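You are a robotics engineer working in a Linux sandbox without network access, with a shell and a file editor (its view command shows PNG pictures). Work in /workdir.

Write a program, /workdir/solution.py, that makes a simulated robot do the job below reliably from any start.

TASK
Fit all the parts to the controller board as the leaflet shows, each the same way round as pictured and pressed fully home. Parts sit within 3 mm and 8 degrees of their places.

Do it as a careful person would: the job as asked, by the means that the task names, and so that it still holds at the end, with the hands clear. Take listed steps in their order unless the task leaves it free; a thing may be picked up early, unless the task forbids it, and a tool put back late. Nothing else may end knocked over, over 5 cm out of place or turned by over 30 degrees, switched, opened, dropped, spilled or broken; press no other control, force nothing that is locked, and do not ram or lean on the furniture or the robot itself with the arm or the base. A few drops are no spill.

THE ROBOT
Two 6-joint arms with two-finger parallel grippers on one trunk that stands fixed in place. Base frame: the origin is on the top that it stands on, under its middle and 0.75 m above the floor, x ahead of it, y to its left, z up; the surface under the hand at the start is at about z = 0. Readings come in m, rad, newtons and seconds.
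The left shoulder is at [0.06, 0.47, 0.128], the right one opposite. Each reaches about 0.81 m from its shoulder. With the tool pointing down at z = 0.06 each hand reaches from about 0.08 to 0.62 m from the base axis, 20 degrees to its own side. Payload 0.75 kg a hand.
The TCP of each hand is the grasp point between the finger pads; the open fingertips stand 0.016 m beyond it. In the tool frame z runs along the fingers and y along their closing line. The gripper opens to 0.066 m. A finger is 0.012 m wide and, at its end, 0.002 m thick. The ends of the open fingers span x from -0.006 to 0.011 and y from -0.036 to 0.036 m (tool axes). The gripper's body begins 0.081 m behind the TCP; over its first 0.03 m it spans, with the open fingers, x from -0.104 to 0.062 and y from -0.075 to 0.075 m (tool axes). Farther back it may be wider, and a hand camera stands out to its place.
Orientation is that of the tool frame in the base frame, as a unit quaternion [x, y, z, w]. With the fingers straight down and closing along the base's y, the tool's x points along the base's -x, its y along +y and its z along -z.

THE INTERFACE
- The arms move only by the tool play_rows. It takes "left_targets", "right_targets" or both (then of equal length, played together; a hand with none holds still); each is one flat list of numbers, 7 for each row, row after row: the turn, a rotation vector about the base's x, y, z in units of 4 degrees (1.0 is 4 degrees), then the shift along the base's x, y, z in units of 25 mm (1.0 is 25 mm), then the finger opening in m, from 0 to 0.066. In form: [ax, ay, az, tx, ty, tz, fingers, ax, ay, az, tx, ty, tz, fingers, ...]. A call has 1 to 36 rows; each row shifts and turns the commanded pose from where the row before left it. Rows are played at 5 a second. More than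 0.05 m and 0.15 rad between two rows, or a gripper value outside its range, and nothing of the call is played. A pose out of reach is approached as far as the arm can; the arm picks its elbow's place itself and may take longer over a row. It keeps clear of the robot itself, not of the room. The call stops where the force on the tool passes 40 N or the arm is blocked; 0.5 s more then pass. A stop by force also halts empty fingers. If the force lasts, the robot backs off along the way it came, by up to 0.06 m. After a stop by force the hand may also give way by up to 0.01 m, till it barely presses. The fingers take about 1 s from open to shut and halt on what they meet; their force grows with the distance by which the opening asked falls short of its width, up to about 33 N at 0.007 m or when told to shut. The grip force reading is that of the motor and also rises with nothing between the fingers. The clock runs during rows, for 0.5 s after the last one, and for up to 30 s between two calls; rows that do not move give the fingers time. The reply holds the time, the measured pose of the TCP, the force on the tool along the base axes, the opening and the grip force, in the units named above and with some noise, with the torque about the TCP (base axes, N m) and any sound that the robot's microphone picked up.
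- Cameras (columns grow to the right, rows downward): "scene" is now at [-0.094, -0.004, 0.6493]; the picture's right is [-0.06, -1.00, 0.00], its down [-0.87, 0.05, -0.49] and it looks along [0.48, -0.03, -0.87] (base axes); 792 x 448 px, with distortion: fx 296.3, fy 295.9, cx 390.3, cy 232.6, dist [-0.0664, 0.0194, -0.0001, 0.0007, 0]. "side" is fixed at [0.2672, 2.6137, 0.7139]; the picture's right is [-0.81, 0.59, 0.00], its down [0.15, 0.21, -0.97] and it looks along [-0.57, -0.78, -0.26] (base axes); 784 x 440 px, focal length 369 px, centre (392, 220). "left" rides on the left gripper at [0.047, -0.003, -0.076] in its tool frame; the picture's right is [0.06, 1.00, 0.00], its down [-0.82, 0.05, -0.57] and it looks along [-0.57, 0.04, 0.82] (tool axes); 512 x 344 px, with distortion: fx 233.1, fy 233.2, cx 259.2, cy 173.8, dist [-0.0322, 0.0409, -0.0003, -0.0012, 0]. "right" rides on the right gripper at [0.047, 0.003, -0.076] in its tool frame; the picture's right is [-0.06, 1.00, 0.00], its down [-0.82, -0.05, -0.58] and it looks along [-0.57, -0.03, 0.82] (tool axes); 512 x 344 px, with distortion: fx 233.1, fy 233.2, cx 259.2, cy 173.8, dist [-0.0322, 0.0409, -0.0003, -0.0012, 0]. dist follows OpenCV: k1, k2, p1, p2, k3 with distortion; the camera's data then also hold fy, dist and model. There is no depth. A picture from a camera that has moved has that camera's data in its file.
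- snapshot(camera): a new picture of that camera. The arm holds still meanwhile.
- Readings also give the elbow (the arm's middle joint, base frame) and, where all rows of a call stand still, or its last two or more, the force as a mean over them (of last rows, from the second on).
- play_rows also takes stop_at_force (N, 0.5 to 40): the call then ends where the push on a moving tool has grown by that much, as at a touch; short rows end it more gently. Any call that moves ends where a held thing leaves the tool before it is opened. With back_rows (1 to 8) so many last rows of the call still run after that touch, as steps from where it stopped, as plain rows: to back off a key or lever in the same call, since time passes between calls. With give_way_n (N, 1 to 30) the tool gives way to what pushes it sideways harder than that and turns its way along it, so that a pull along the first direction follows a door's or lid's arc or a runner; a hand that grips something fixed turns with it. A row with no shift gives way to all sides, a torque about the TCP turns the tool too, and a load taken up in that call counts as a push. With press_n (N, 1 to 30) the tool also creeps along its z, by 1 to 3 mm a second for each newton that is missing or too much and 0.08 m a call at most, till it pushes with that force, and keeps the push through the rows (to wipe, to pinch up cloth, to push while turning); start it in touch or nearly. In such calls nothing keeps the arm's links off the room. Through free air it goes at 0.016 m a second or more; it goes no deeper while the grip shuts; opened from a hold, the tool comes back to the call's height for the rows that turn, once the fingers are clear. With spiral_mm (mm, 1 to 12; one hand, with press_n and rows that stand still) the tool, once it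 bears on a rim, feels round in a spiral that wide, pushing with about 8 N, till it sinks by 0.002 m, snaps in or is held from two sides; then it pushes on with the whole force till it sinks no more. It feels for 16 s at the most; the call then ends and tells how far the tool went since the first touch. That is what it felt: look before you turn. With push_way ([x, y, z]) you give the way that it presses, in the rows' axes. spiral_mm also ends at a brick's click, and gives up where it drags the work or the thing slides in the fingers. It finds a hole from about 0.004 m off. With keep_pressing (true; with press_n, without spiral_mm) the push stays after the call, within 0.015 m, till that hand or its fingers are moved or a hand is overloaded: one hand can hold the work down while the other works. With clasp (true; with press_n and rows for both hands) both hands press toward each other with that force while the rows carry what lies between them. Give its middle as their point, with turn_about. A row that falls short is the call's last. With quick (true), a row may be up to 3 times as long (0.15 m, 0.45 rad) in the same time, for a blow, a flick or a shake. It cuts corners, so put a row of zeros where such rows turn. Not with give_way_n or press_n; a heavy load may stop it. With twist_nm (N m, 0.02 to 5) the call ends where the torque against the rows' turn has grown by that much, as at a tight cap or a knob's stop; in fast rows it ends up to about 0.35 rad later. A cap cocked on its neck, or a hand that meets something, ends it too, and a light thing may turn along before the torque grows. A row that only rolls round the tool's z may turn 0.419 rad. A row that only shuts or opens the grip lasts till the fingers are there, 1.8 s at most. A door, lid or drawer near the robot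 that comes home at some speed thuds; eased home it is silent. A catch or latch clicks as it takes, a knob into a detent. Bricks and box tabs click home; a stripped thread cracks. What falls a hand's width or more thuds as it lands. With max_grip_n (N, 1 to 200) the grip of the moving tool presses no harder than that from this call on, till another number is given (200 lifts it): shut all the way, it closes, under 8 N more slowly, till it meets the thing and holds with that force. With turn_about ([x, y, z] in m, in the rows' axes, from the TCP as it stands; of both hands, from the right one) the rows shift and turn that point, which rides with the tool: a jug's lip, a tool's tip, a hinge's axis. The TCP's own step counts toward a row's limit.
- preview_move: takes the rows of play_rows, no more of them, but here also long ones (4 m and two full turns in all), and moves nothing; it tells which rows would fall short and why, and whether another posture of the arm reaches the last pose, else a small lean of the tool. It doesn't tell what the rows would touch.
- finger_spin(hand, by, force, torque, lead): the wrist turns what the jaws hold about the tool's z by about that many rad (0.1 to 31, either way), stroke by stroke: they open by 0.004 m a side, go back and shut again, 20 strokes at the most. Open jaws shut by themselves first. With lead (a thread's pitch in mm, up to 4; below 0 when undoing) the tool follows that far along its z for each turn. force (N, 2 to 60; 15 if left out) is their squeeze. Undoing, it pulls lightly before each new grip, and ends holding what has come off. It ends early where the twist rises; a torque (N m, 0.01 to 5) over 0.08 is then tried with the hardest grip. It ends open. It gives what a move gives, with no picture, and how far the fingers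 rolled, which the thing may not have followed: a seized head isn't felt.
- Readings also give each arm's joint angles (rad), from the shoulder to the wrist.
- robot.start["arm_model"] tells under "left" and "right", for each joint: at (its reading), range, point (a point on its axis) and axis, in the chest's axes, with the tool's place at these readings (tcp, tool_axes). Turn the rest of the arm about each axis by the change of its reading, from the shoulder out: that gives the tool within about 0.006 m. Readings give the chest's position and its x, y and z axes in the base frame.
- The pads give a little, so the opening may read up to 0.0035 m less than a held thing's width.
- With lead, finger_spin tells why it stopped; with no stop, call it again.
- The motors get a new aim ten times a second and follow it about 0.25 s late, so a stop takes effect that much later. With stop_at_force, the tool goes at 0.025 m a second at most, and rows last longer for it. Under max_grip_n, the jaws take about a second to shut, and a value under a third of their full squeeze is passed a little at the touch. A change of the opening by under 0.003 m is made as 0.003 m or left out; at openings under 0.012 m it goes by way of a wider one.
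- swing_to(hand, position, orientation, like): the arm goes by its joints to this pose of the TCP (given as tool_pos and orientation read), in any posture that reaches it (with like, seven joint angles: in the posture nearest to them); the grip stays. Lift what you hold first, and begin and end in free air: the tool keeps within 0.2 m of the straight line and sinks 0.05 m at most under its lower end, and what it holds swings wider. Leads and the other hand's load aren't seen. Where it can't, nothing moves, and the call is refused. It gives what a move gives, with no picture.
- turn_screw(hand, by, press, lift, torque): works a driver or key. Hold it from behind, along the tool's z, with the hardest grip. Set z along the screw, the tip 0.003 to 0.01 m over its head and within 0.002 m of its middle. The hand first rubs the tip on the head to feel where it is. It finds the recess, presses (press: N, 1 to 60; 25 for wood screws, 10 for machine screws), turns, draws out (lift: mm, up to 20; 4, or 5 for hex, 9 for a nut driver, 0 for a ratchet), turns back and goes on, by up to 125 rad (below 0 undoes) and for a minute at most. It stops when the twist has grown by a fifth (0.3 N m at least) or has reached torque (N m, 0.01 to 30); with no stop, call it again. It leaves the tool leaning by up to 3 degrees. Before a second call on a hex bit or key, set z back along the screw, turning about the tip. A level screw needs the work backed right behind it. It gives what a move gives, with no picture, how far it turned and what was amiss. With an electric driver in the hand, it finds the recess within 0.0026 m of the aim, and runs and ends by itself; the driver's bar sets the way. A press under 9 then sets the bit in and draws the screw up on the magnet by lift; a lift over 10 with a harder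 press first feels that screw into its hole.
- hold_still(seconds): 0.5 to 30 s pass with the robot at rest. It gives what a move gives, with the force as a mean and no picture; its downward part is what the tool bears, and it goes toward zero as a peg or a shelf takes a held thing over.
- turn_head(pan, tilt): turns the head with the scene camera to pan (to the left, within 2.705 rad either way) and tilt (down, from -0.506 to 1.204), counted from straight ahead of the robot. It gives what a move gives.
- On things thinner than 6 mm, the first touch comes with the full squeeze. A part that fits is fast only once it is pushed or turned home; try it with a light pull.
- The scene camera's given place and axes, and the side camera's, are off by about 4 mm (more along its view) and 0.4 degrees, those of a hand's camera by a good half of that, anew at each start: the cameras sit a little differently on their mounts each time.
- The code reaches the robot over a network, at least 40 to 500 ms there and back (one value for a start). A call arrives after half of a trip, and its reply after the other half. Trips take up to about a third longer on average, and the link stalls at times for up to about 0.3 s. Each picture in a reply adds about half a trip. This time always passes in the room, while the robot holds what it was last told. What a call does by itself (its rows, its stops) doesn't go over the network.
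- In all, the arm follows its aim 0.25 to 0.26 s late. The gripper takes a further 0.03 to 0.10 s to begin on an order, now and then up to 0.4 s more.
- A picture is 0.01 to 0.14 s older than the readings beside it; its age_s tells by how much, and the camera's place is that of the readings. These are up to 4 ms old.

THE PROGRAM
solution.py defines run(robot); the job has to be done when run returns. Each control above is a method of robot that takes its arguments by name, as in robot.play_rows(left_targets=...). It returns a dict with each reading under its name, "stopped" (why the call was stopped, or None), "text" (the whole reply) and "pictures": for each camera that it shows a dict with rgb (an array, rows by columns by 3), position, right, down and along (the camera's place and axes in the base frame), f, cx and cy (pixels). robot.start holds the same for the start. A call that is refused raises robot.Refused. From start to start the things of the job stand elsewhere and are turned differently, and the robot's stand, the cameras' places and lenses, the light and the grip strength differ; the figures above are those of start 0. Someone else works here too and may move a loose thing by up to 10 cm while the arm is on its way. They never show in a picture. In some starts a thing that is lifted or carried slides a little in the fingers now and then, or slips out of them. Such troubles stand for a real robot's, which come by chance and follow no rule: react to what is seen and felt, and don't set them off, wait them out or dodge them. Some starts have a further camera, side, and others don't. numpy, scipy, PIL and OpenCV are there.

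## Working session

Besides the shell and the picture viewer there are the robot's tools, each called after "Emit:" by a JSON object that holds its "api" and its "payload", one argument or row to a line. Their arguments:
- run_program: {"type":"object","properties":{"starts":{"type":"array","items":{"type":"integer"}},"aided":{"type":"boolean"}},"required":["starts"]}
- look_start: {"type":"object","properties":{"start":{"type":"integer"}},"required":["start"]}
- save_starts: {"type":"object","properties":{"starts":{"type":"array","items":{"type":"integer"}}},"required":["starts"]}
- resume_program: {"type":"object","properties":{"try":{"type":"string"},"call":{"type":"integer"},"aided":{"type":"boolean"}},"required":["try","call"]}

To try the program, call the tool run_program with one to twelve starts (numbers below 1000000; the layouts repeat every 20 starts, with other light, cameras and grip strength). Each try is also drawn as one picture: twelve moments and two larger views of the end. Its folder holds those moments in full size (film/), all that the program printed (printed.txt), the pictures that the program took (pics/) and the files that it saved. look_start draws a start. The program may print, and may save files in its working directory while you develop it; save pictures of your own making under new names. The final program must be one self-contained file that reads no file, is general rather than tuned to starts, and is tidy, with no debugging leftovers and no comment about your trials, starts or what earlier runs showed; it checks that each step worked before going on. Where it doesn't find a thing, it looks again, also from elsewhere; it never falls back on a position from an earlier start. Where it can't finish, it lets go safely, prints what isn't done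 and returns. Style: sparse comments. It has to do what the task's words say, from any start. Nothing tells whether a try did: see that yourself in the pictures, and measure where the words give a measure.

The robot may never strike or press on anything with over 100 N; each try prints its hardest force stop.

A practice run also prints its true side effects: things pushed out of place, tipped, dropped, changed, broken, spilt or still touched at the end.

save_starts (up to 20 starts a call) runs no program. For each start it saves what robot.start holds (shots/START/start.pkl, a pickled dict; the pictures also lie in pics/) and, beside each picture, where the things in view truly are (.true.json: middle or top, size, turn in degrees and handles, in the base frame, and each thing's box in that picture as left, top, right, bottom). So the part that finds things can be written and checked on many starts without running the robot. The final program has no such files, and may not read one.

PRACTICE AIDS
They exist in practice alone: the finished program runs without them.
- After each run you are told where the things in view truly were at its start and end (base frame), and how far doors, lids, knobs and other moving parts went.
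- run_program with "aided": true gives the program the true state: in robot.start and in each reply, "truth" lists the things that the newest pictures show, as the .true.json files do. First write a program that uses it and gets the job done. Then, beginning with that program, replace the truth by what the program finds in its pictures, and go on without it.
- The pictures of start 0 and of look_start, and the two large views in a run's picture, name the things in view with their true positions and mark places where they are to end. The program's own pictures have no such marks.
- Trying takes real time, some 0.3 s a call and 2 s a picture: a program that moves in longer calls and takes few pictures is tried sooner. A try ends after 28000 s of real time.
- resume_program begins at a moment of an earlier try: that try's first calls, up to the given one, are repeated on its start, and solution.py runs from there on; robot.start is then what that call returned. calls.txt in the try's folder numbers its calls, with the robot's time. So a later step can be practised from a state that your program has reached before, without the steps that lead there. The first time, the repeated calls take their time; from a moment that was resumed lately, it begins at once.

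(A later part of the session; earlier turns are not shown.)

View /workdir/v/scenes0.png

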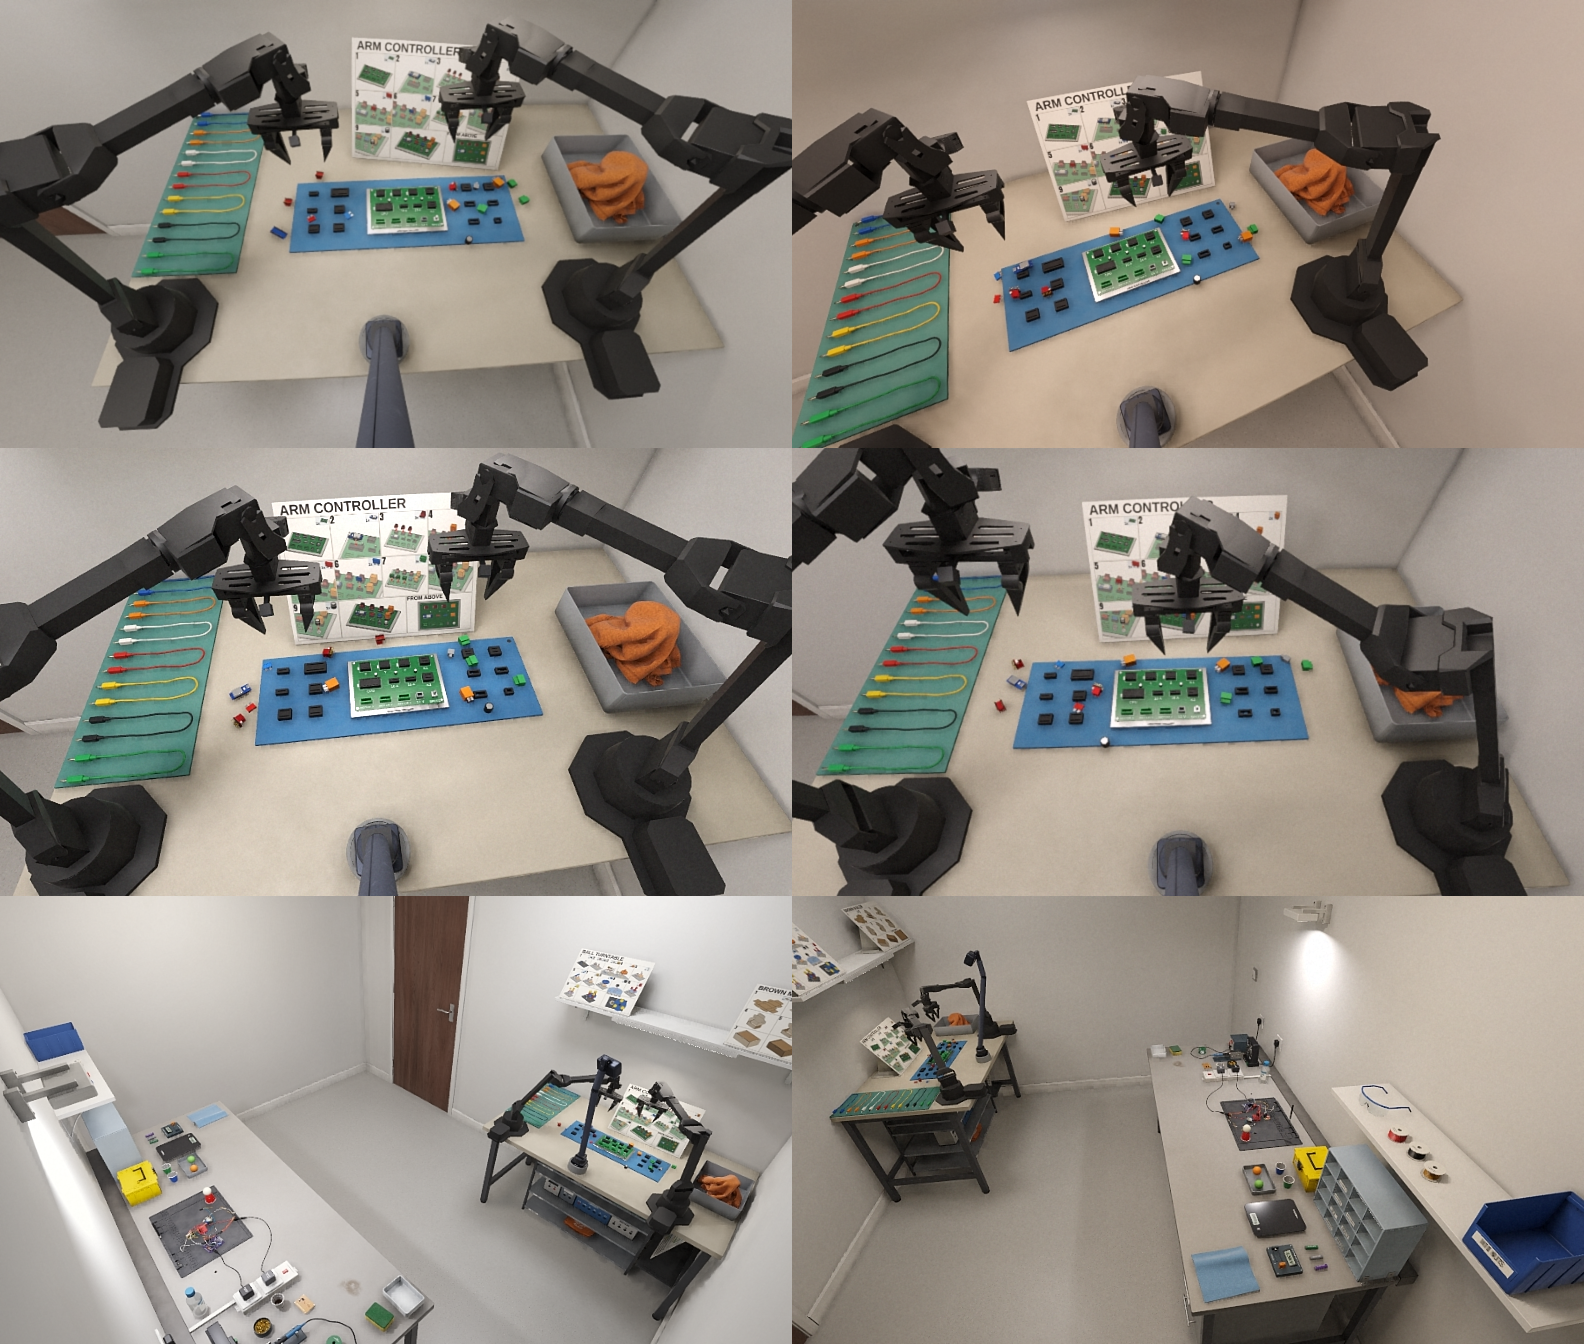

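```bash
cd /workdir; python3 -c "
import json,pickle
for s in range(4,20):
    d=json.load(open(f'shots/{s}/pics/000_scene.true.json'))
    p=pickle.load(open(f'shots/{s}/start.pkl','rb'))
    print('---',s,p['left_tool_pos'],p['right_tool_pos'], p['pictures']['scene']['position'],p['pictures']['scene']['f'],p['pictures']['left']['f'], p.get('head pan, tilt'))
    print(' '.join( t['name'][:3]+':'+str(t.get('tilt')) for t in d['things']))
    print([ (t.get('centre'),t.get('yaw')) for t in d['things'] if t['name'].startswith('controller')])
    for t in d['things']:
        if 'size' not in t: print(t)
"
```

```text
--- 4 [0.3459, 0.0699, 0.2192] [0.3112, -0.1663, 0.2832] [-1.8482 -0.4885  1.4819] 400.4 233.1 None
pro:0 dri:95 dri:95 dri:180 plu:90 plu:90 bla:90 bla:90 ter:90 ter:90 ter:90 pow:90 con:0 con:0 con:0 tes:None
[([0.325, -0.07, 0.023], -90.0), ([0.325, -0.07, 0.008], -90.0), ([0.609, -0.159, 0.133], -87.0)]
{'name': 'test lead', 'centre': [0.372, 0.437, 0.009], 'corners': [[0.351, 0.528, 0.012], [0.36, 0.363, 0.008], [0.39, 0.364, 0.008], [0.393, 0.528, 0.012]], 'top_z': 0.012, 'box': [529, 206, 554, 219]}
--- 5 [0.3383, 0.0977, 0.2194] [0.3074, -0.1734, 0.265] [-1.0402  2.6273  1.265 ] 389.3 233.1 None
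pro:0 dri:95 dri:95 dri:180 plu:90 plu:90 bla:90 bla:90 ter:90 ter:90 ter:90 pow:90 con:0 con:0 con:0 tes:None
[([0.325, -0.07, 0.023], -90.0), ([0.325, -0.07, 0.008], -90.0), ([0.617, -0.066, 0.133], -89.0)]
{'name': 'test lead', 'centre': [0.372, 0.438, 0.009], 'corners': [[0.351, 0.528, 0.012], [0.359, 0.364, 0.008], [0.39, 0.364, 0.008], [0.393, 0.528, 0.012]], 'top_z': 0.012, 'box': [103, 193, 120, 208]}
--- 6 [0.3115, 0.1664, 0.278] [0.3193, -0.1498, 0.2605] [-1.842  -0.4874  1.4769] 402.6 233.1 None
pro:0 dri:95 dri:95 dri:75 plu:90 plu:90 bla:90 bla:90 ter:90 ter:95 ter:90 pow:90 con:0 con:0 con:0 tes:None
[([0.325, -0.07, 0.023], -90.0), ([0.325, -0.07, 0.008], -90.0), ([0.561, -0.137, 0.133], -93.0)]
{'name': 'test lead', 'centre': [0.288, 0.437, 0.009], 'corners': [[0.267, 0.528, 0.012], [0.273, 0.361, 0.008], [0.304, 0.359, 0.008], [0.309, 0.528, 0.012]], 'top_z': 0.012, 'box': [524, 205, 550, 219]}
--- 7 [0.3294, 0.1247, 0.2614] [0.323, -0.1407, 0.2658] [0.5184 2.602  1.4061] 439.5 233.1 None
pro:180 dri:180 dri:95 dri:95 plu:90 plu:90 bla:90 bla:90 ter:90 ter:90 ter:90 pow:90 con:0 con:0 con:0 tes:None
[([0.325, -0.07, 0.023], -90.0), ([0.325, -0.07, 0.008], -90.0), ([0.612, -0.095, 0.133], -87.0)]
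{'name': 'test lead', 'centre': [0.288, 0.437, 0.009], 'corners': [[0.267, 0.528, 0.012], [0.273, 0.361, 0.008], [0.304, 0.359, 0.008], [0.309, 0.528, 0.012]], 'top_z': 0.012, 'box': [171, 280, 187, 298]}
--- 8 [0.3206, 0.1465, 0.2201] [0.3205, -0.1472, 0.2207] [-0.0936 -0.0031  0.6496] 387.9 233.1 [-0.045, 1.059]
pro:0 dri:95 dri:95 dri:83 plu:90 plu:90 bla:90 bla:90 ter:90 ter:90 ter:90 pow:90 spe:0 con:0 con:0 con:0
[([0.325, -0.07, 0.023], -90.0), ([0.325, -0.07, 0.008], -90.0), ([0.584, -0.071, 0.133], -101.0)]
--- 9 [0.3644, 0.203, 0.2207] [0.3416, -0.0868, 0.2192] [-1.8791 -0.4914  1.3707] 398.2 233.1 None
pro:8 dri:95 dri:180 dri:95 plu:90 plu:90 bla:90 ter:90 ter:90 ter:90 pow:90 con:0 con:0 con:0 tes:None tes:None
[([0.325, 0.03, 0.023], -90.0), ([0.325, 0.03, 0.008], -90.0), ([0.599, 0.101, 0.133], -86.0)]
{'name': 'test lead', 'centre': [0.372, 0.537, 0.009], 'corners': [[0.351, 0.628, 0.012], [0.36, 0.463, 0.008], [0.39, 0.464, 0.008], [0.393, 0.628, 0.012]], 'top_z': 0.012, 'box': [530, 206, 548, 216]}
{'name': 'test lead', 'centre': [0.288, 0.537, 0.009], 'corners': [[0.267, 0.628, 0.012], [0.273, 0.461, 0.008], [0.304, 0.459, 0.008], [0.309, 0.628, 0.012]], 'top_z': 0.012}
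--- 10 [0.3297, 0.126, 0.261] [0.3132, -0.1618, 0.2591] [0.4354 2.236  1.2762] 370.8 233.1 None
pro:0 dri:94 dri:0 dri:180 plu:90 plu:90 bla:90 bla:90 ter:90 ter:90 ter:90 pow:90 con:0 con:0 con:0 tes:None
[([0.325, -0.07, 0.023], -90.0), ([0.325, -0.07, 0.008], -90.0), ([0.59, -0.088, 0.133], -88.0)]
{'name': 'test lead', 'centre': [0.288, 0.437, 0.009], 'corners': [[0.267, 0.528, 0.012], [0.273, 0.361, 0.008], [0.304, 0.359, 0.008], [0.309, 0.528, 0.012]], 'top_z': 0.012, 'box': [168, 282, 186, 301]}
--- 11 [0.3501, 0.2277, 0.2517] [0.3385, -0.1, 0.2198] [-0.147   2.5789  1.3283] 361.3 233.1 None
pro:0 dri:180 dri:95 plu:90 plu:90 bla:90 bla:90 ter:90 ter:90 ter:90 pow:90 con:0 con:0 con:0 tes:None tes:None
[([0.325, -0.02, 0.023], -90.0), ([0.325, -0.02, 0.008], -90.0), ([0.608, -0.002, 0.133], -86.0)]
{'name': 'test lead', 'centre': [0.372, 0.488, 0.009], 'corners': [[0.351, 0.578, 0.012], [0.359, 0.414, 0.008], [0.39, 0.414, 0.008], [0.393, 0.578, 0.012]], 'top_z': 0.012, 'box': [123, 282, 134, 300]}
{'name': 'test lead', 'centre': [0.288, 0.487, 0.009], 'corners': [[0.267, 0.578, 0.012], [0.273, 0.411, 0.008], [0.304, 0.409, 0.008], [0.309, 0.578, 0.012]], 'top_z': 0.012, 'box': [140, 278, 150, 295]}
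--- 12 [0.3983, 0.2922, 0.2212] [0.2884, -0.0077, 0.2186] [-0.0918  0.0136  0.6529] 372.4 233.1 [0.197, 1.012]
pro:0 dri:180 dri:95 dri:95 plu:90 plu:90 bla:90 bla:90 ter:90 ter:90 ter:90 pow:90 spe:0 con:0 con:0 con:0
[([0.325, 0.03, 0.023], -90.0), ([0.325, 0.03, 0.008], -90.0), ([0.577, 0.105, 0.133], -95.0)]
--- 13 [0.295, 0.1946, 0.3032] [0.3515, -0.0372, 0.2193] [-1.0712  2.6291  1.3096] 390.6 233.1 None
pro:0 dri:95 dri:95 dri:180 plu:90 plu:90 bla:90 bla:90 ter:90 ter:90 pow:90 con:0 con:0 con:0 tes:None tes:None
[([0.325, -0.02, 0.023], -90.0), ([0.325, -0.02, 0.008], -90.0), ([0.57, 0.106, 0.133], -93.0)]
{'name': 'test lead', 'centre': [0.288, 0.487, 0.009], 'corners': [[0.267, 0.578, 0.012], [0.273, 0.411, 0.008], [0.304, 0.409, 0.008], [0.309, 0.578, 0.012]], 'top_z': 0.012, 'box': [116, 186, 133, 202]}
{'name': 'test lead', 'centre': [0.372, 0.487, 0.009], 'corners': [[0.351, 0.578, 0.012], [0.36, 0.413, 0.008], [0.39, 0.414, 0.008], [0.393, 0.578, 0.012]], 'top_z': 0.012, 'box': [102, 188, 119, 203]}
--- 14 [0.3437, 0.2382, 0.2582] [0.346, -0.0696, 0.2191] [-0.9427  2.6268  1.4199] 388.0 233.1 None
pro:180 dri:95 dri:95 dri:95 plu:90 plu:90 bla:90 bla:90 ter:90 ter:95 ter:90 pow:90 con:0 con:0 con:0 tes:None
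[([0.325, 0.03, 0.023], -90.0), ([0.325, 0.03, 0.008], -90.0), ([0.571, -0.019, 0.133], -90.0)]
{'name': 'test lead', 'centre': [0.372, 0.538, 0.009], 'corners': [[0.351, 0.628, 0.012], [0.359, 0.464, 0.008], [0.39, 0.464, 0.008], [0.393, 0.628, 0.012]], 'top_z': 0.012, 'box': [97, 203, 113, 220]}
--- 15 [0.3299, 0.1238, 0.2208] [0.3268, -0.1328, 0.2205] [-1.1294  2.5483  1.3518] 486.9 233.1 None
pro:0 dri:3 dri:95 dri:95 plu:90 plu:90 bla:90 bla:90 ter:90 ter:90 pow:90 con:0 con:0 con:0 tes:None tes:None
[([0.325, -0.07, 0.023], -90.0), ([0.325, -0.07, 0.008], -90.0), ([0.595, 0.048, 0.133], -90.0)]
{'name': 'test lead', 'centre': [0.288, 0.437, 0.009], 'corners': [[0.267, 0.528, 0.012], [0.273, 0.361, 0.008], [0.304, 0.359, 0.008], [0.309, 0.528, 0.012]], 'top_z': 0.012, 'box': [110, 178, 131, 195]}
{'name': 'test lead', 'centre': [0.372, 0.438, 0.009], 'corners': [[0.351, 0.528, 0.012], [0.359, 0.364, 0.008], [0.39, 0.364, 0.008], [0.393, 0.528, 0.012]], 'top_z': 0.012, 'box': [93, 179, 115, 196]}
--- 16 [0.3389, 0.0963, 0.2202] [0.3036, -0.1805, 0.2948] [-0.0926  0.0085  0.6512] 374.6 233.1 [0.126, 1.037]
pro:180 dri:95 dri:180 dri:95 plu:90 plu:90 bla:90 bla:90 ter:90 ter:90 ter:90 pow:90 spe:0 con:0 con:0 con:0
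[([0.325, -0.02, 0.023], -90.0), ([0.325, -0.02, 0.008], -90.0), ([0.587, -0.042, 0.133], -100.0)]
--- 17 [0.3234, 0.3475, 0.2706] [0.2885, 0.0061, 0.2181] [-0.4205  2.6309  1.3825] 359.4 233.1 None
pro:15 dri:95 dri:120 dri:180 plu:90 bla:90 bla:90 ter:90 ter:90 pow:90 con:0 con:0 con:0 tes:None tes:None tes:None
[([0.325, 0.03, 0.023], -90.0), ([0.325, 0.03, 0.008], -90.0), ([0.556, 0.107, 0.133], -90.0)]
{'name': 'test lead', 'centre': [0.288, 0.537, 0.009], 'corners': [[0.267, 0.628, 0.012], [0.273, 0.461, 0.008], [0.304, 0.459, 0.008], [0.309, 0.628, 0.012]], 'top_z': 0.012, 'box': [131, 255, 143, 273]}
{'name': 'test lead', 'centre': [0.372, 0.538, 0.009], 'corners': [[0.351, 0.628, 0.012], [0.359, 0.464, 0.008], [0.39, 0.464, 0.008], [0.393, 0.628, 0.012]], 'top_z': 0.012, 'box': [116, 259, 128, 277]}
{'name': 'test lead', 'centre': [0.204, 0.537, 0.009], 'corners': [[0.183, 0.628, 0.012], [0.189, 0.461, 0.008], [0.22, 0.459, 0.008], [0.225, 0.628, 0.012]], 'top_z': 0.012, 'box': [148, 251, 158, 269]}
--- 18 [0.293, 0.1981, 0.2724] [0.2838, -0.0511, 0.2714] [0.5698 2.1974 1.288 ] 380.6 233.1 None
pro:0 dri:0 dri:180 dri:95 plu:90 plu:90 bla:90 bla:90 ter:90 ter:90 ter:90 pow:90 spe:0 con:0 con:0 con:0
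[([0.325, 0.03, 0.023], -90.0), ([0.325, 0.03, 0.008], -90.0), ([0.581, 0.087, 0.133], -86.0)]
--- 19 [0.3189, 0.1505, 0.2204] [0.3318, -0.119, 0.2575] [-0.0934 -0.0028  0.6499] 295.4 233.1 [-0.042, 1.056]
pro:0 dri:95 dri:95 dri:95 plu:90 plu:90 bla:90 bla:90 ter:90 ter:90 ter:90 pow:90 spe:90 con:0 con:0 con:0
[([0.325, -0.07, 0.023], -90.0), ([0.325, -0.07, 0.008], -90.0), ([0.586, -0.168, 0.133], -94.0)]
```

```bash
cd /workdir; python3 -c "
import cv2,numpy as np
ims=[]
for s in [0,2,8,12,16,19]:
    im=cv2.imread(f'shots/{s}/pics/000_scene.png')
    ims.append(cv2.resize(im[20:320,200:600],None,fx=2,fy=2,interpolation=cv2.INTER_CUBIC))
cv2.imwrite('v/a.png',np.vstack([np.hstack(ims[i:i+2]) for i in (2,4)]))
ims=[]
for s in range(1,7):
    for c in ['left','right']:
        ims.append(cv2.imread(f'shots/{s}/pics/000_{c}.png')[::-1,::-1])
cv2.imwrite('v/b.png',np.vstack([np.hstack(ims[i:i+4]) for i in (0,4,8)]))
"
```

```text
(no output)
```

View /workdir/v/a.png

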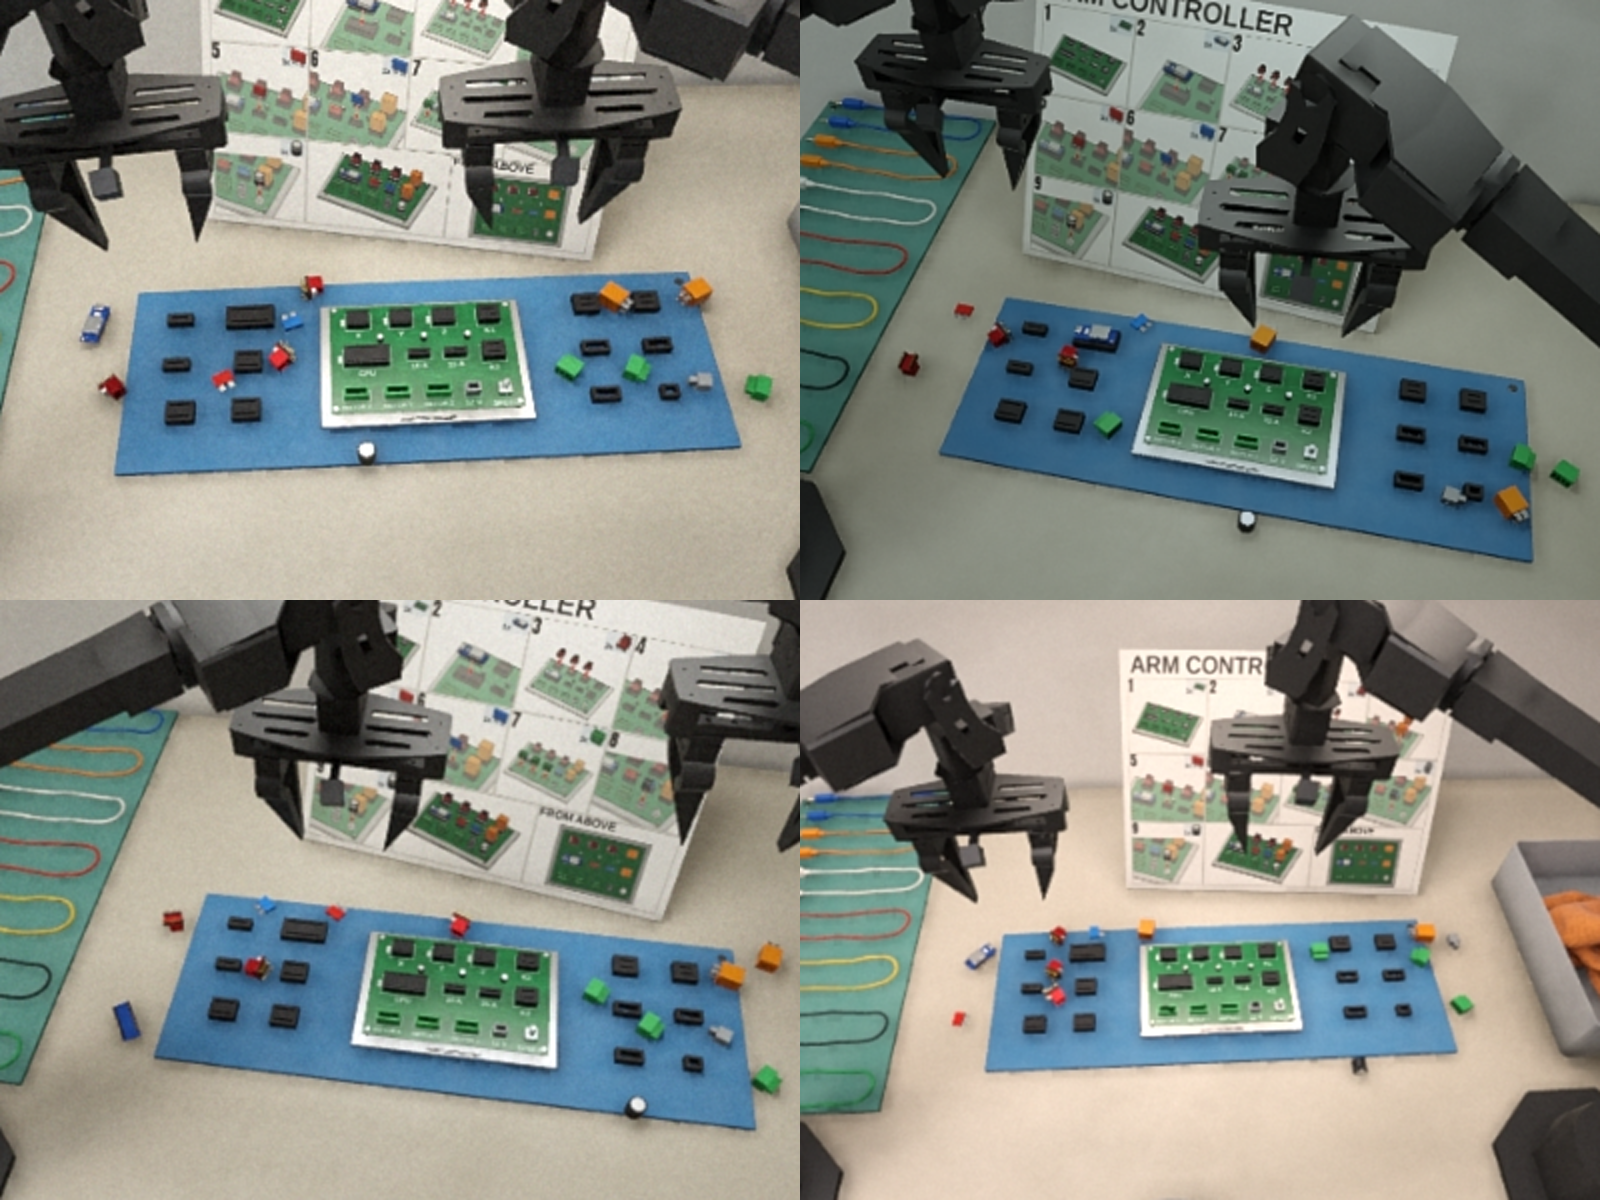

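View /workdir/v/b.png

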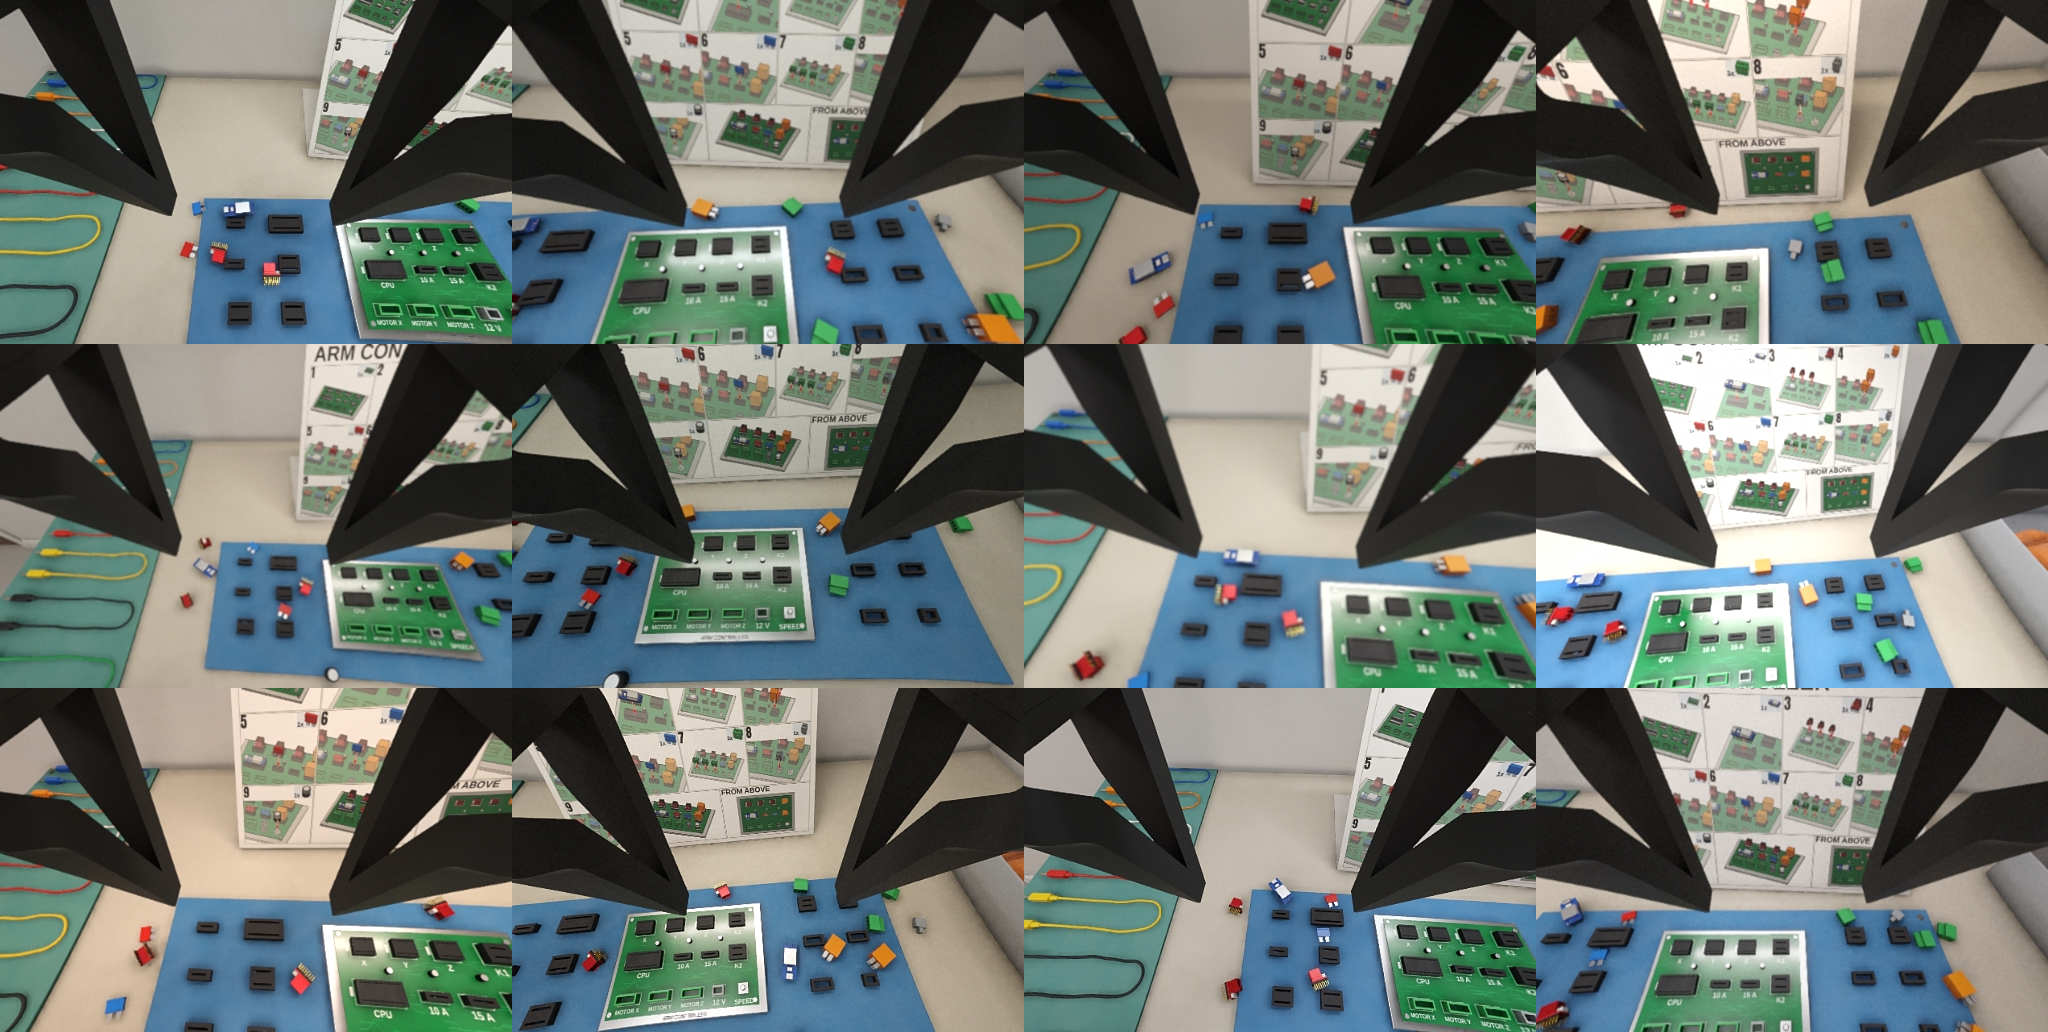

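```bash
cd /workdir; mkdir -p dev; cat > dev/base0.py <<'EOF'
import numpy as np, pickle, time, os
from scipy.spatial.transform import Rotation as Rot
D=np.pi/180
R0=np.diag([-1.,1,-1])
def tool(yaw=0,tilt=0):
    # tilt>0: body leans to camera side (toward robot at yaw 0)
    return Rot.from_euler('z',yaw*D).as_matrix()@Rot.from_euler('y',-tilt*D).as_matrix()@R0
class Dev:
    def __init__(s,robot):
        s.r=robot; s.last=robot.start; s.log=[('start',{},robot.start)]
        s.cmd={h:s.pose(h) for h in('left','right')}; s.op={h:0.066 for h in ('left','right')}
    def pose(s,h):
        return np.array(s.last[h+'_tool_pos']),Rot.from_quat(s.last[h+'_orientation']).as_matrix()
    def call(s,name,**k):
        t=time.time(); r=getattr(s.r,name)(**k); s.log.append((name,k,r))
        if 'left_tool_pos' in r: s.last=r
        print(name,'%.2fs'%(time.time()-t),'t',r.get('time'),list(r.get('pictures',{})),r.get('stopped'))
        return r
    def go(s,h,p,R=None,op=None,step=0.03,rs=0.12,still=0,**k):
        p0,Ra=s.cmd[h]; p=np.array(p,float)
        if R is None: R=Ra
        if op is not None: s.op[h]=op
        w=Rot.from_matrix(R@Ra.T).as_rotvec(); d=p-p0
        n=max(1,int(np.ceil(max(np.linalg.norm(d)/step,np.linalg.norm(w)/rs))))
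        rows=[list(w/n/(4*D))+list(d/n/0.025)+[s.op[h]]]*n+[[0]*6+[s.op[h]]]*still
        while rows:
            r=s.call('play_rows',**{h+'_targets':[float(x) for row in rows[:36] for x in row]},**k); rows=rows[36:]
        s.cmd[h]=(p,R)
        q,Q=s.pose(h); print('  err',np.round((q-p)*1000,1),np.round(Rot.from_matrix(Q@R.T).as_rotvec()/D,1),'F',r[h+'_force'],r[h+'_opening'])
        return r
    def snap(s,h): return s.call('snapshot',camera=h)
    def save(s,n='log.pkl'): pickle.dump(s.log,open(n,'wb'))
EOF
cat dev/base0.py > solution.py; cat >> solution.py <<'EOF'
def run(robot):
    d=Dev(robot); print(os.getcwd(), os.listdir('.'), os.cpu_count(), [x for x in dir(robot) if x[0]!='_'])
    r=d.go('left',[0.25,0.30,0.22],tool(0,0)); print(r['text']); print(r.keys())
    r=d.snap('left'); print(r['text']); print(r.keys())
    for p,t in [([0.40,-0.15,0.16],35),([0.47,-0.05,0.20],35),([0.47,-0.25,0.20],35),([0.47,-0.15,0.20],35),([0.44,-0.26,0.10],35),([0.44,-0.16,0.10],35),([0.44,-0.06,0.10],35)]:
        d.go('right',p,tool(0,t)); d.snap('right')
    for p,t in [([0.33,-0.07,0.12],0),([0.33,-0.07,0.07],-20),([0.33,-0.12,0.06],-20),([0.33,-0.02,0.06],-20),([0.29,-0.12,0.06],-20),([0.29,-0.02,0.06],-20),([0.37,-0.12,0.06],0),([0.37,-0.02,0.06],0)]:
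        d.go('right',p,tool(0,t)); d.snap('right')
    d.save()
EOF
```

```text
(no output)
```

Emit:
{"api": "run_program", "payload": {
  "starts": [0],
  "aided": true
}}

```text
start 0: the program ran to its end; ended at 29 s after 32 calls; force stops 0; side effects: none; picture: runs/002_start0/film.png
truly, at the start (base frame, m): processor module middle [0.275, 0.251, 0.008], turned 58.0 degrees; driver module middle [0.391, -0.205, 0.014], turned -174.0 degrees; driver module middle [0.364, 0.235, 0.012], turned 78.0 degrees; driver module middle [0.45, 0.158, 0.012], turned 78.0 degrees; plug-in relay middle [0.331, -0.193, 0.014], turned -53.0 degrees; plug-in relay middle [0.399, -0.328, 0.014], turned -55.0 degrees; blade fuse middle [0.312, 0.172, 0.008], turned -61.0 degrees; blade fuse middle [0.316, 0.076, 0.008], turned -145.0 degrees; terminal plug middle [0.343, -0.39, 0.007], turned -67.0 degrees; terminal plug middle [0.398, -0.374, 0.007], turned -156.0 degrees; terminal plug middle [0.316, -0.268, 0.013], turned -36.0 degrees; power plug middle [0.391, -0.268, 0.012], turned -21.0 degrees; speed knob middle [0.225, -0.216, 0.014], turned 58.0 degrees; controller board middle [0.325, -0.07, 0.023], turned -90.0 degrees; controller leaflet middle [0.579, -0.153, 0.133], turned -99.0 degrees; controller kit board middle [0.325, -0.07, 0.008], turned -90.0 degrees
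truly, at the end (base frame, m): processor module middle [0.275, 0.251, 0.008], turned 58.0 degrees; driver module middle [0.391, -0.205, 0.014], turned -174.0 degrees; driver module middle [0.364, 0.235, 0.012], turned 78.0 degrees; driver module middle [0.45, 0.158, 0.012], turned 78.0 degrees; plug-in relay middle [0.331, -0.193, 0.014], turned -53.0 degrees; plug-in relay middle [0.399, -0.328, 0.014], turned -55.0 degrees; blade fuse middle [0.312, 0.172, 0.008], turned -61.0 degrees; blade fuse middle [0.316, 0.076, 0.008], turned -145.0 degrees; terminal plug middle [0.343, -0.39, 0.007], turned -67.0 degrees; terminal plug middle [0.398, -0.374, 0.007], turned -156.0 degrees; terminal plug middle [0.316, -0.268, 0.013], turned -36.0 degrees; power plug middle [0.391, -0.268, 0.012], turned -21.0 degrees; speed knob middle [0.225, -0.216, 0.014], turned 58.0 degrees; controller board middle [0.325, -0.07, 0.023], turned -90.0 degrees; controller kit board middle [0.325, -0.07, 0.008], turned -90.0 degrees; controller leaflet middle [0.579, -0.153, 0.133], turned -99.0 degrees
ce', 'left_ft_torque', 'left_opening', 'left_grasp_force', 'left_joint angles', 'left_elbow', 'right_tool_pos', 'right_orientation', 'right_force', 'right_ft_torque', 'right_opening', 'right_grasp_force', 'right_joint angles', 'right_elbow', "left joints allow a turn about the tool's z of", 'chest position', 'chest axes', 'head pan, tilt', 'truth', 'pictures'])
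snapshot 0.61s t None ['left'] None
taken
dict_keys(['stopped', 'text', 'taken', 'truth', 'pictures'])
play_rows 1.14s t 4.0 [] None
  err [-1.3  0.3  4.3] [ 0.3 -0.  -0.1] F [0.9, 1.5, 4.7] 0.0659
snapshot 0.53s t None ['right'] None
play_rows 0.96s t 5.9 [] None
  err [-1.2 -0.9 -5.2] [-0.4 -0.   0.2] F [-9.0, -15.4, -6.1] 0.0659
snapshot 0.76s t None ['right'] None
play_rows 1.38s t 8.1 [] None
  err [ 2.4  0.1 -6.6] [-0.6  0.6 -0.1] F [9.6, 7.3, 1.5] 0.0659
snapshot 0.53s t None ['right'] None
play_rows 0.91s t 9.8 [] None
  err [-2.  -0.9 -3.7] [-0.1  0.3  0.4] F [-8.6, -10.2, -3.6] 0.0659
snapshot 0.56s t None ['right'] None
play_rows 1.03s t 11.9 [] None
  err [-1.1 -0.4 -4.9] [-0.5  0.6 -0. ] F [9.8, 7.5, -1.7] 0.0659
snapshot 0.72s t None ['right'] None
play_rows 0.77s t 13.5 [] None
  err [-2.7 -1.9 -1.7] [-0.4 -0.1  0.4] F [-6.3, -8.5, -0.7] 0.0659
snapshot 0.54s t None ['right'] None
play_rows 0.85s t 15.2 [] None
  err [-3.1 -3.7 -1.3] [-0.3 -0.1  0.3] F [-6.6, -12.1, -1.6] 0.0659
snapshot 0.52s t None ['right'] None
play_rows 1.14s t 17.2 [] None
  err [ -2.7  -3.1 -13.5] [-1.7  0.2  0.1] F [1.4, 3.1, -6.0] 0.0659
snapshot 0.73s t None ['right'] None
play_rows 0.64s t 18.8 [] None
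  err [-1.9 -4.7  0.8] [-0.4 -0.5 -0.5] F [-9.6, -12.1, -1.2] 0.0659
snapshot 0.51s t None ['right'] None
play_rows 0.53s t 20.1 [] None
  err [-2.2 -2.1 -6.1] [-0.8  0.7 -0.4] F [11.3, 11.0, -1.0] 0.0659
snapshot 0.49s t None ['right'] None
play_rows 0.92s t 21.8 [] None
  err [-1.  -4.9 -1.7] [-0.3 -0.3 -0.3] F [-11.7, -15.6, -1.4] 0.0659
snapshot 0.56s t None ['right'] None
play_rows 0.83s t 23.5 [] None
  err [-2.  -0.8 -5.2] [-0.9  0.5 -0.4] F [8.9, 11.6, -3.3] 0.0659
snapshot 0.80s t None ['right'] None
play_rows 0.78s t 25.1 [] None
  err [-1.2 -5.2 -0.6] [-0.3 -0.4 -0.3] F [-8.8, -14.9, -1.7] 0.0659
snapshot 0.51s t None ['right'] None
play_rows 0.86s t 27.0 [] None
  err [-1.7 -2.7 -9.5] [-0.7  0.9 -0.3] F [10.3, 11.7, -1.8] 0.0659
snapshot 0.52s t None ['right'] None
play_rows 0.77s t 28.7 [] None
  err [-2.5 -4.9 -2.9] [0.  0.1 0.1] F [-9.1, -14.7, -1.3] 0.0659
snapshot 0.70s t None ['right'] None
```

```bash
cd /workdir; ls -R runs | head -60; head -c 3000 runs/002_start0/printed.txt; cat runs/002_start0/calls.txt | head -8
```

```text
runs:
002_start0

runs/002_start0:
calls.txt
film
film.png
log.pkl
pics
printed.txt
solution.py

runs/002_start0/film:
00_0s.png
01_6s.png
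02_6s.png
03_12s.png
04_12s.png
05_17s.png
06_17s.png
07_23s.png
08_23s.png
09_29s.png
10_29s.png
11_29s.png

runs/002_start0/pics:
000_left.json
000_left.png
000_right.json
000_right.png
000_scene.json
000_scene.png
000_side.json
000_side.png
002_left.json
002_left.png
004_right.json
004_right.png
007_right.json
007_right.png
009_right.json
009_right.png
011_right.json
011_right.png
014_right.json
014_right.png
016_right.json
016_right.png
018_right.json
018_right.png
021_right.json
021_right.png
023_right.json
023_right.png
025_right.json
025_right.png
027_right.json
027_right.png
030_right.json
/workdir/runs/002_start0 ['.link', 'solution.py', 'printed.txt', 'pics'] 2 ['Refused', 'start']
play_rows 0.89s t 1.9 [] None
  err [ 2.3 -4.   3.6] [-0.2  0.   0.2] F [6.8, -6.8, 4.2] 0.0659
time: 1.9
left_tool_pos: [0.2523, 0.296, 0.2236]
left_orientation: [-0.002, 1.0, -0.002, 0.0]
left_force: [6.8, -6.8, 4.2]
left_ft_torque: [-0.06, -0.26, 0.03]
left_opening: 0.0659
left_grasp_force: 0.0
left_joint angles: [0.733, -0.33, 0.0, 1.927, 0.003, 1.543, 0.735]
left_elbow: [0.03, 0.4971, 0.431]
right_tool_pos: [0.3666, -0.1986, 0.2197]
right_orientation: [-0.003, 1.0, -0.004, -0.005]
right_force: [3.5, 4.0, 2.1]
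right_ft_torque: [-0.14, 0.09, 0.0]
right_opening: 0.0659
right_grasp_force: 0.1
right_joint angles: [0.724, 0.18, 0.0, 1.368, 0.0, 1.607, 0.719]
right_elbow: [0.1439, -0.3958, 0.4131]
left joints allow a turn about the tool's z of: [3.665, -2.269]
chest position: [0.0, -0.0001, 0.1281]
chest axes: [[1.0, 0.0, 0.0], [0.0, 1.0, 0.0], [0.0, 0.0, 1.0]]
head pan, tilt: [-0.061, 1.065]
dict_keys(['stopped', 'text', 'time', 'left_tool_pos', 'left_orientation', 'left_force', 'left_ft_torque', 'left_opening', 'left_grasp_force', 'left_joint angles', 'left_elbow', 'right_tool_pos', 'right_orientation', 'right_force', 'right_ft_torque', 'right_opening', 'right_grasp_force', 'right_joint angles', 'right_elbow', "left joints allow a turn about the tool's z of", 'chest position', 'chest axes', 'head pan, tilt', 'truth', 'pictures'])
snapshot 0.61s t None ['left'] None
taken
dict_keys(['stopped', 'text', 'taken', 'truth', 'pictures'])
play_rows 1.14s t 4.0 [] None
  err [-1.3  0.3  4.3] [ 0.3 -0.  -0.1] F [0.9, 1.5, 4.7] 0.0659
snapshot 0.53s t None ['right'] None
play_rows 0.96s t 5.9 [] None
  err [-1.2 -0.9 -5.2] [-0.4 -0.   0.2] F [-9.0, -15.4, -6.1] 0.0659
snapshot 0.76s t None ['right'] None
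play_rows 1.38s t 8.1 [] None
  err [ 2.4  0.1 -6.6] [-0.6  0.6 -0.1] F [9.6, 7.3, 1.5] 0.0659
snapshot 0.53s t None ['right'] None
play_rows 0.91s t 9.8 [] None
  err [-2.  -0.9 -3.7] [-0.1  0.3  0.4] F [-8.6, -10.2, -3.6] 0.0659
snapshot 0.56s t None ['right'] None
play_rows 1.03s t 11.9 [] None
  err [-1.1 -0.4 -4.9] [-0.5  0.6 -0. ] F [9.8, 7.5, -1.7] 0.0659
snapshot 0.72s t None ['right'] None
play_rows 0.77s t 13.5 [] None
  err [-2.7 -1.9 -1.7] [-0.4 -0.1  0.4] F [-6.3, -8.5, -0.7] 0.0659
snapshot 0.54s t None ['right'] None
play_rows 0.85s t 15.2 [] None
  err [-3.1 -3.7 -1.3] [-0.3 -0.1  0.3] F [-6.6, -12.1, -1.6] 0.0659
snapshot 0.52s t None ['right'] None
play_rows 1.14s t 17.2 [] None
  err [ -2.7  -3.1 -13.5] [-1.7  0.2  0.1] F [1.4, 3.1, -6.0] 0.0659
snapshot 0.73s t None ['right'] None
play_rows 0.64s t 18.8 [] None
  err [-1.9 -4.7  0.8] [-0.4 -0.5 -0.5] F [-9.6, -12.1, -1.2] 0.0659
snapshot 0.51s t None ['right'] None
play_rows 0.53s t 20.1 [] None
  err [-2.2 -2.1 -6.1] [-0.8  0.7 -0.4] F [11.3, 11.0, -1.0] 0.0659
snapshot 0.49s t None ['right'] None
play_rows 0.92s t 21.8 [] None
  err [-1.  -4.9 -1.7] [-0.3 -0.3 -0.3] F [-11.7, -15.6, -1.4] 0.1 1.9 s play_rows
2 2.0 s snapshot
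3 4.0 s play_rows
4 4.1 s snapshot
5 5.9 s play_rows
6 6.0 s snapshot
7 8.1 s play_rows
8 8.3 s snapshot
```

```bash
cd /workdir; cat > dev/mont.py <<'EOF'
import cv2,numpy as np,sys,glob
def mont(ims,cols,out,scale=1,labels=None):
    ims=[cv2.resize(np.ascontiguousarray(i),None,fx=scale,fy=scale,interpolation=cv2.INTER_CUBIC) if scale!=1 else np.ascontiguousarray(i).copy() for i in ims]
    h=max(i.shape[0] for i in ims); w=max(i.shape[1] for i in ims)
    o=[]
    for k,i in enumerate(ims):
        z=np.zeros((h,w,3),np.uint8); z[:i.shape[0],:i.shape[1]]=i
        if labels: 
            cv2.putText(z,str(labels[k]),(3,14),0,0.5,(0,0,0),3); cv2.putText(z,str(labels[k]),(3,14),0,0.5,(0,255,255),1)
        o.append(z)
    while len(o)%cols: o.append(np.zeros_like(o[0]))
    cv2.imwrite(out,np.vstack([np.hstack(o[i:i+cols]) for i in range(0,len(o),cols)]))
if __name__=='__main__':
    run,cols,scale=sys.argv[1],int(sys.argv[2]),float(sys.argv[3])
    fs=[glob.glob(f'{run}/pics/{int(n):03d}_[lr]*t.png')[0] for n in sys.argv[4:]]
    mont([cv2.imread(f)[::-1,::-1] for f in fs],cols,'/workdir/v/a.png',scale,sys.argv[4:])
EOF
ls runs/002_start0/pics/*.png | xargs -n1 basename | tr '\n' ' '; python3 dev/mont.py runs/002_start0 2 1.8 4 7 9 14 16 18
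```

```text
000_left.png 000_right.png 000_scene.png 000_side.png 002_left.png 004_right.png 007_right.png 009_right.png 011_right.png 014_right.png 016_right.png 018_right.png 021_right.png 023_right.png 025_right.png 027_right.png 030_right.png 032_right.png 034_right.png 037_right.png 
```

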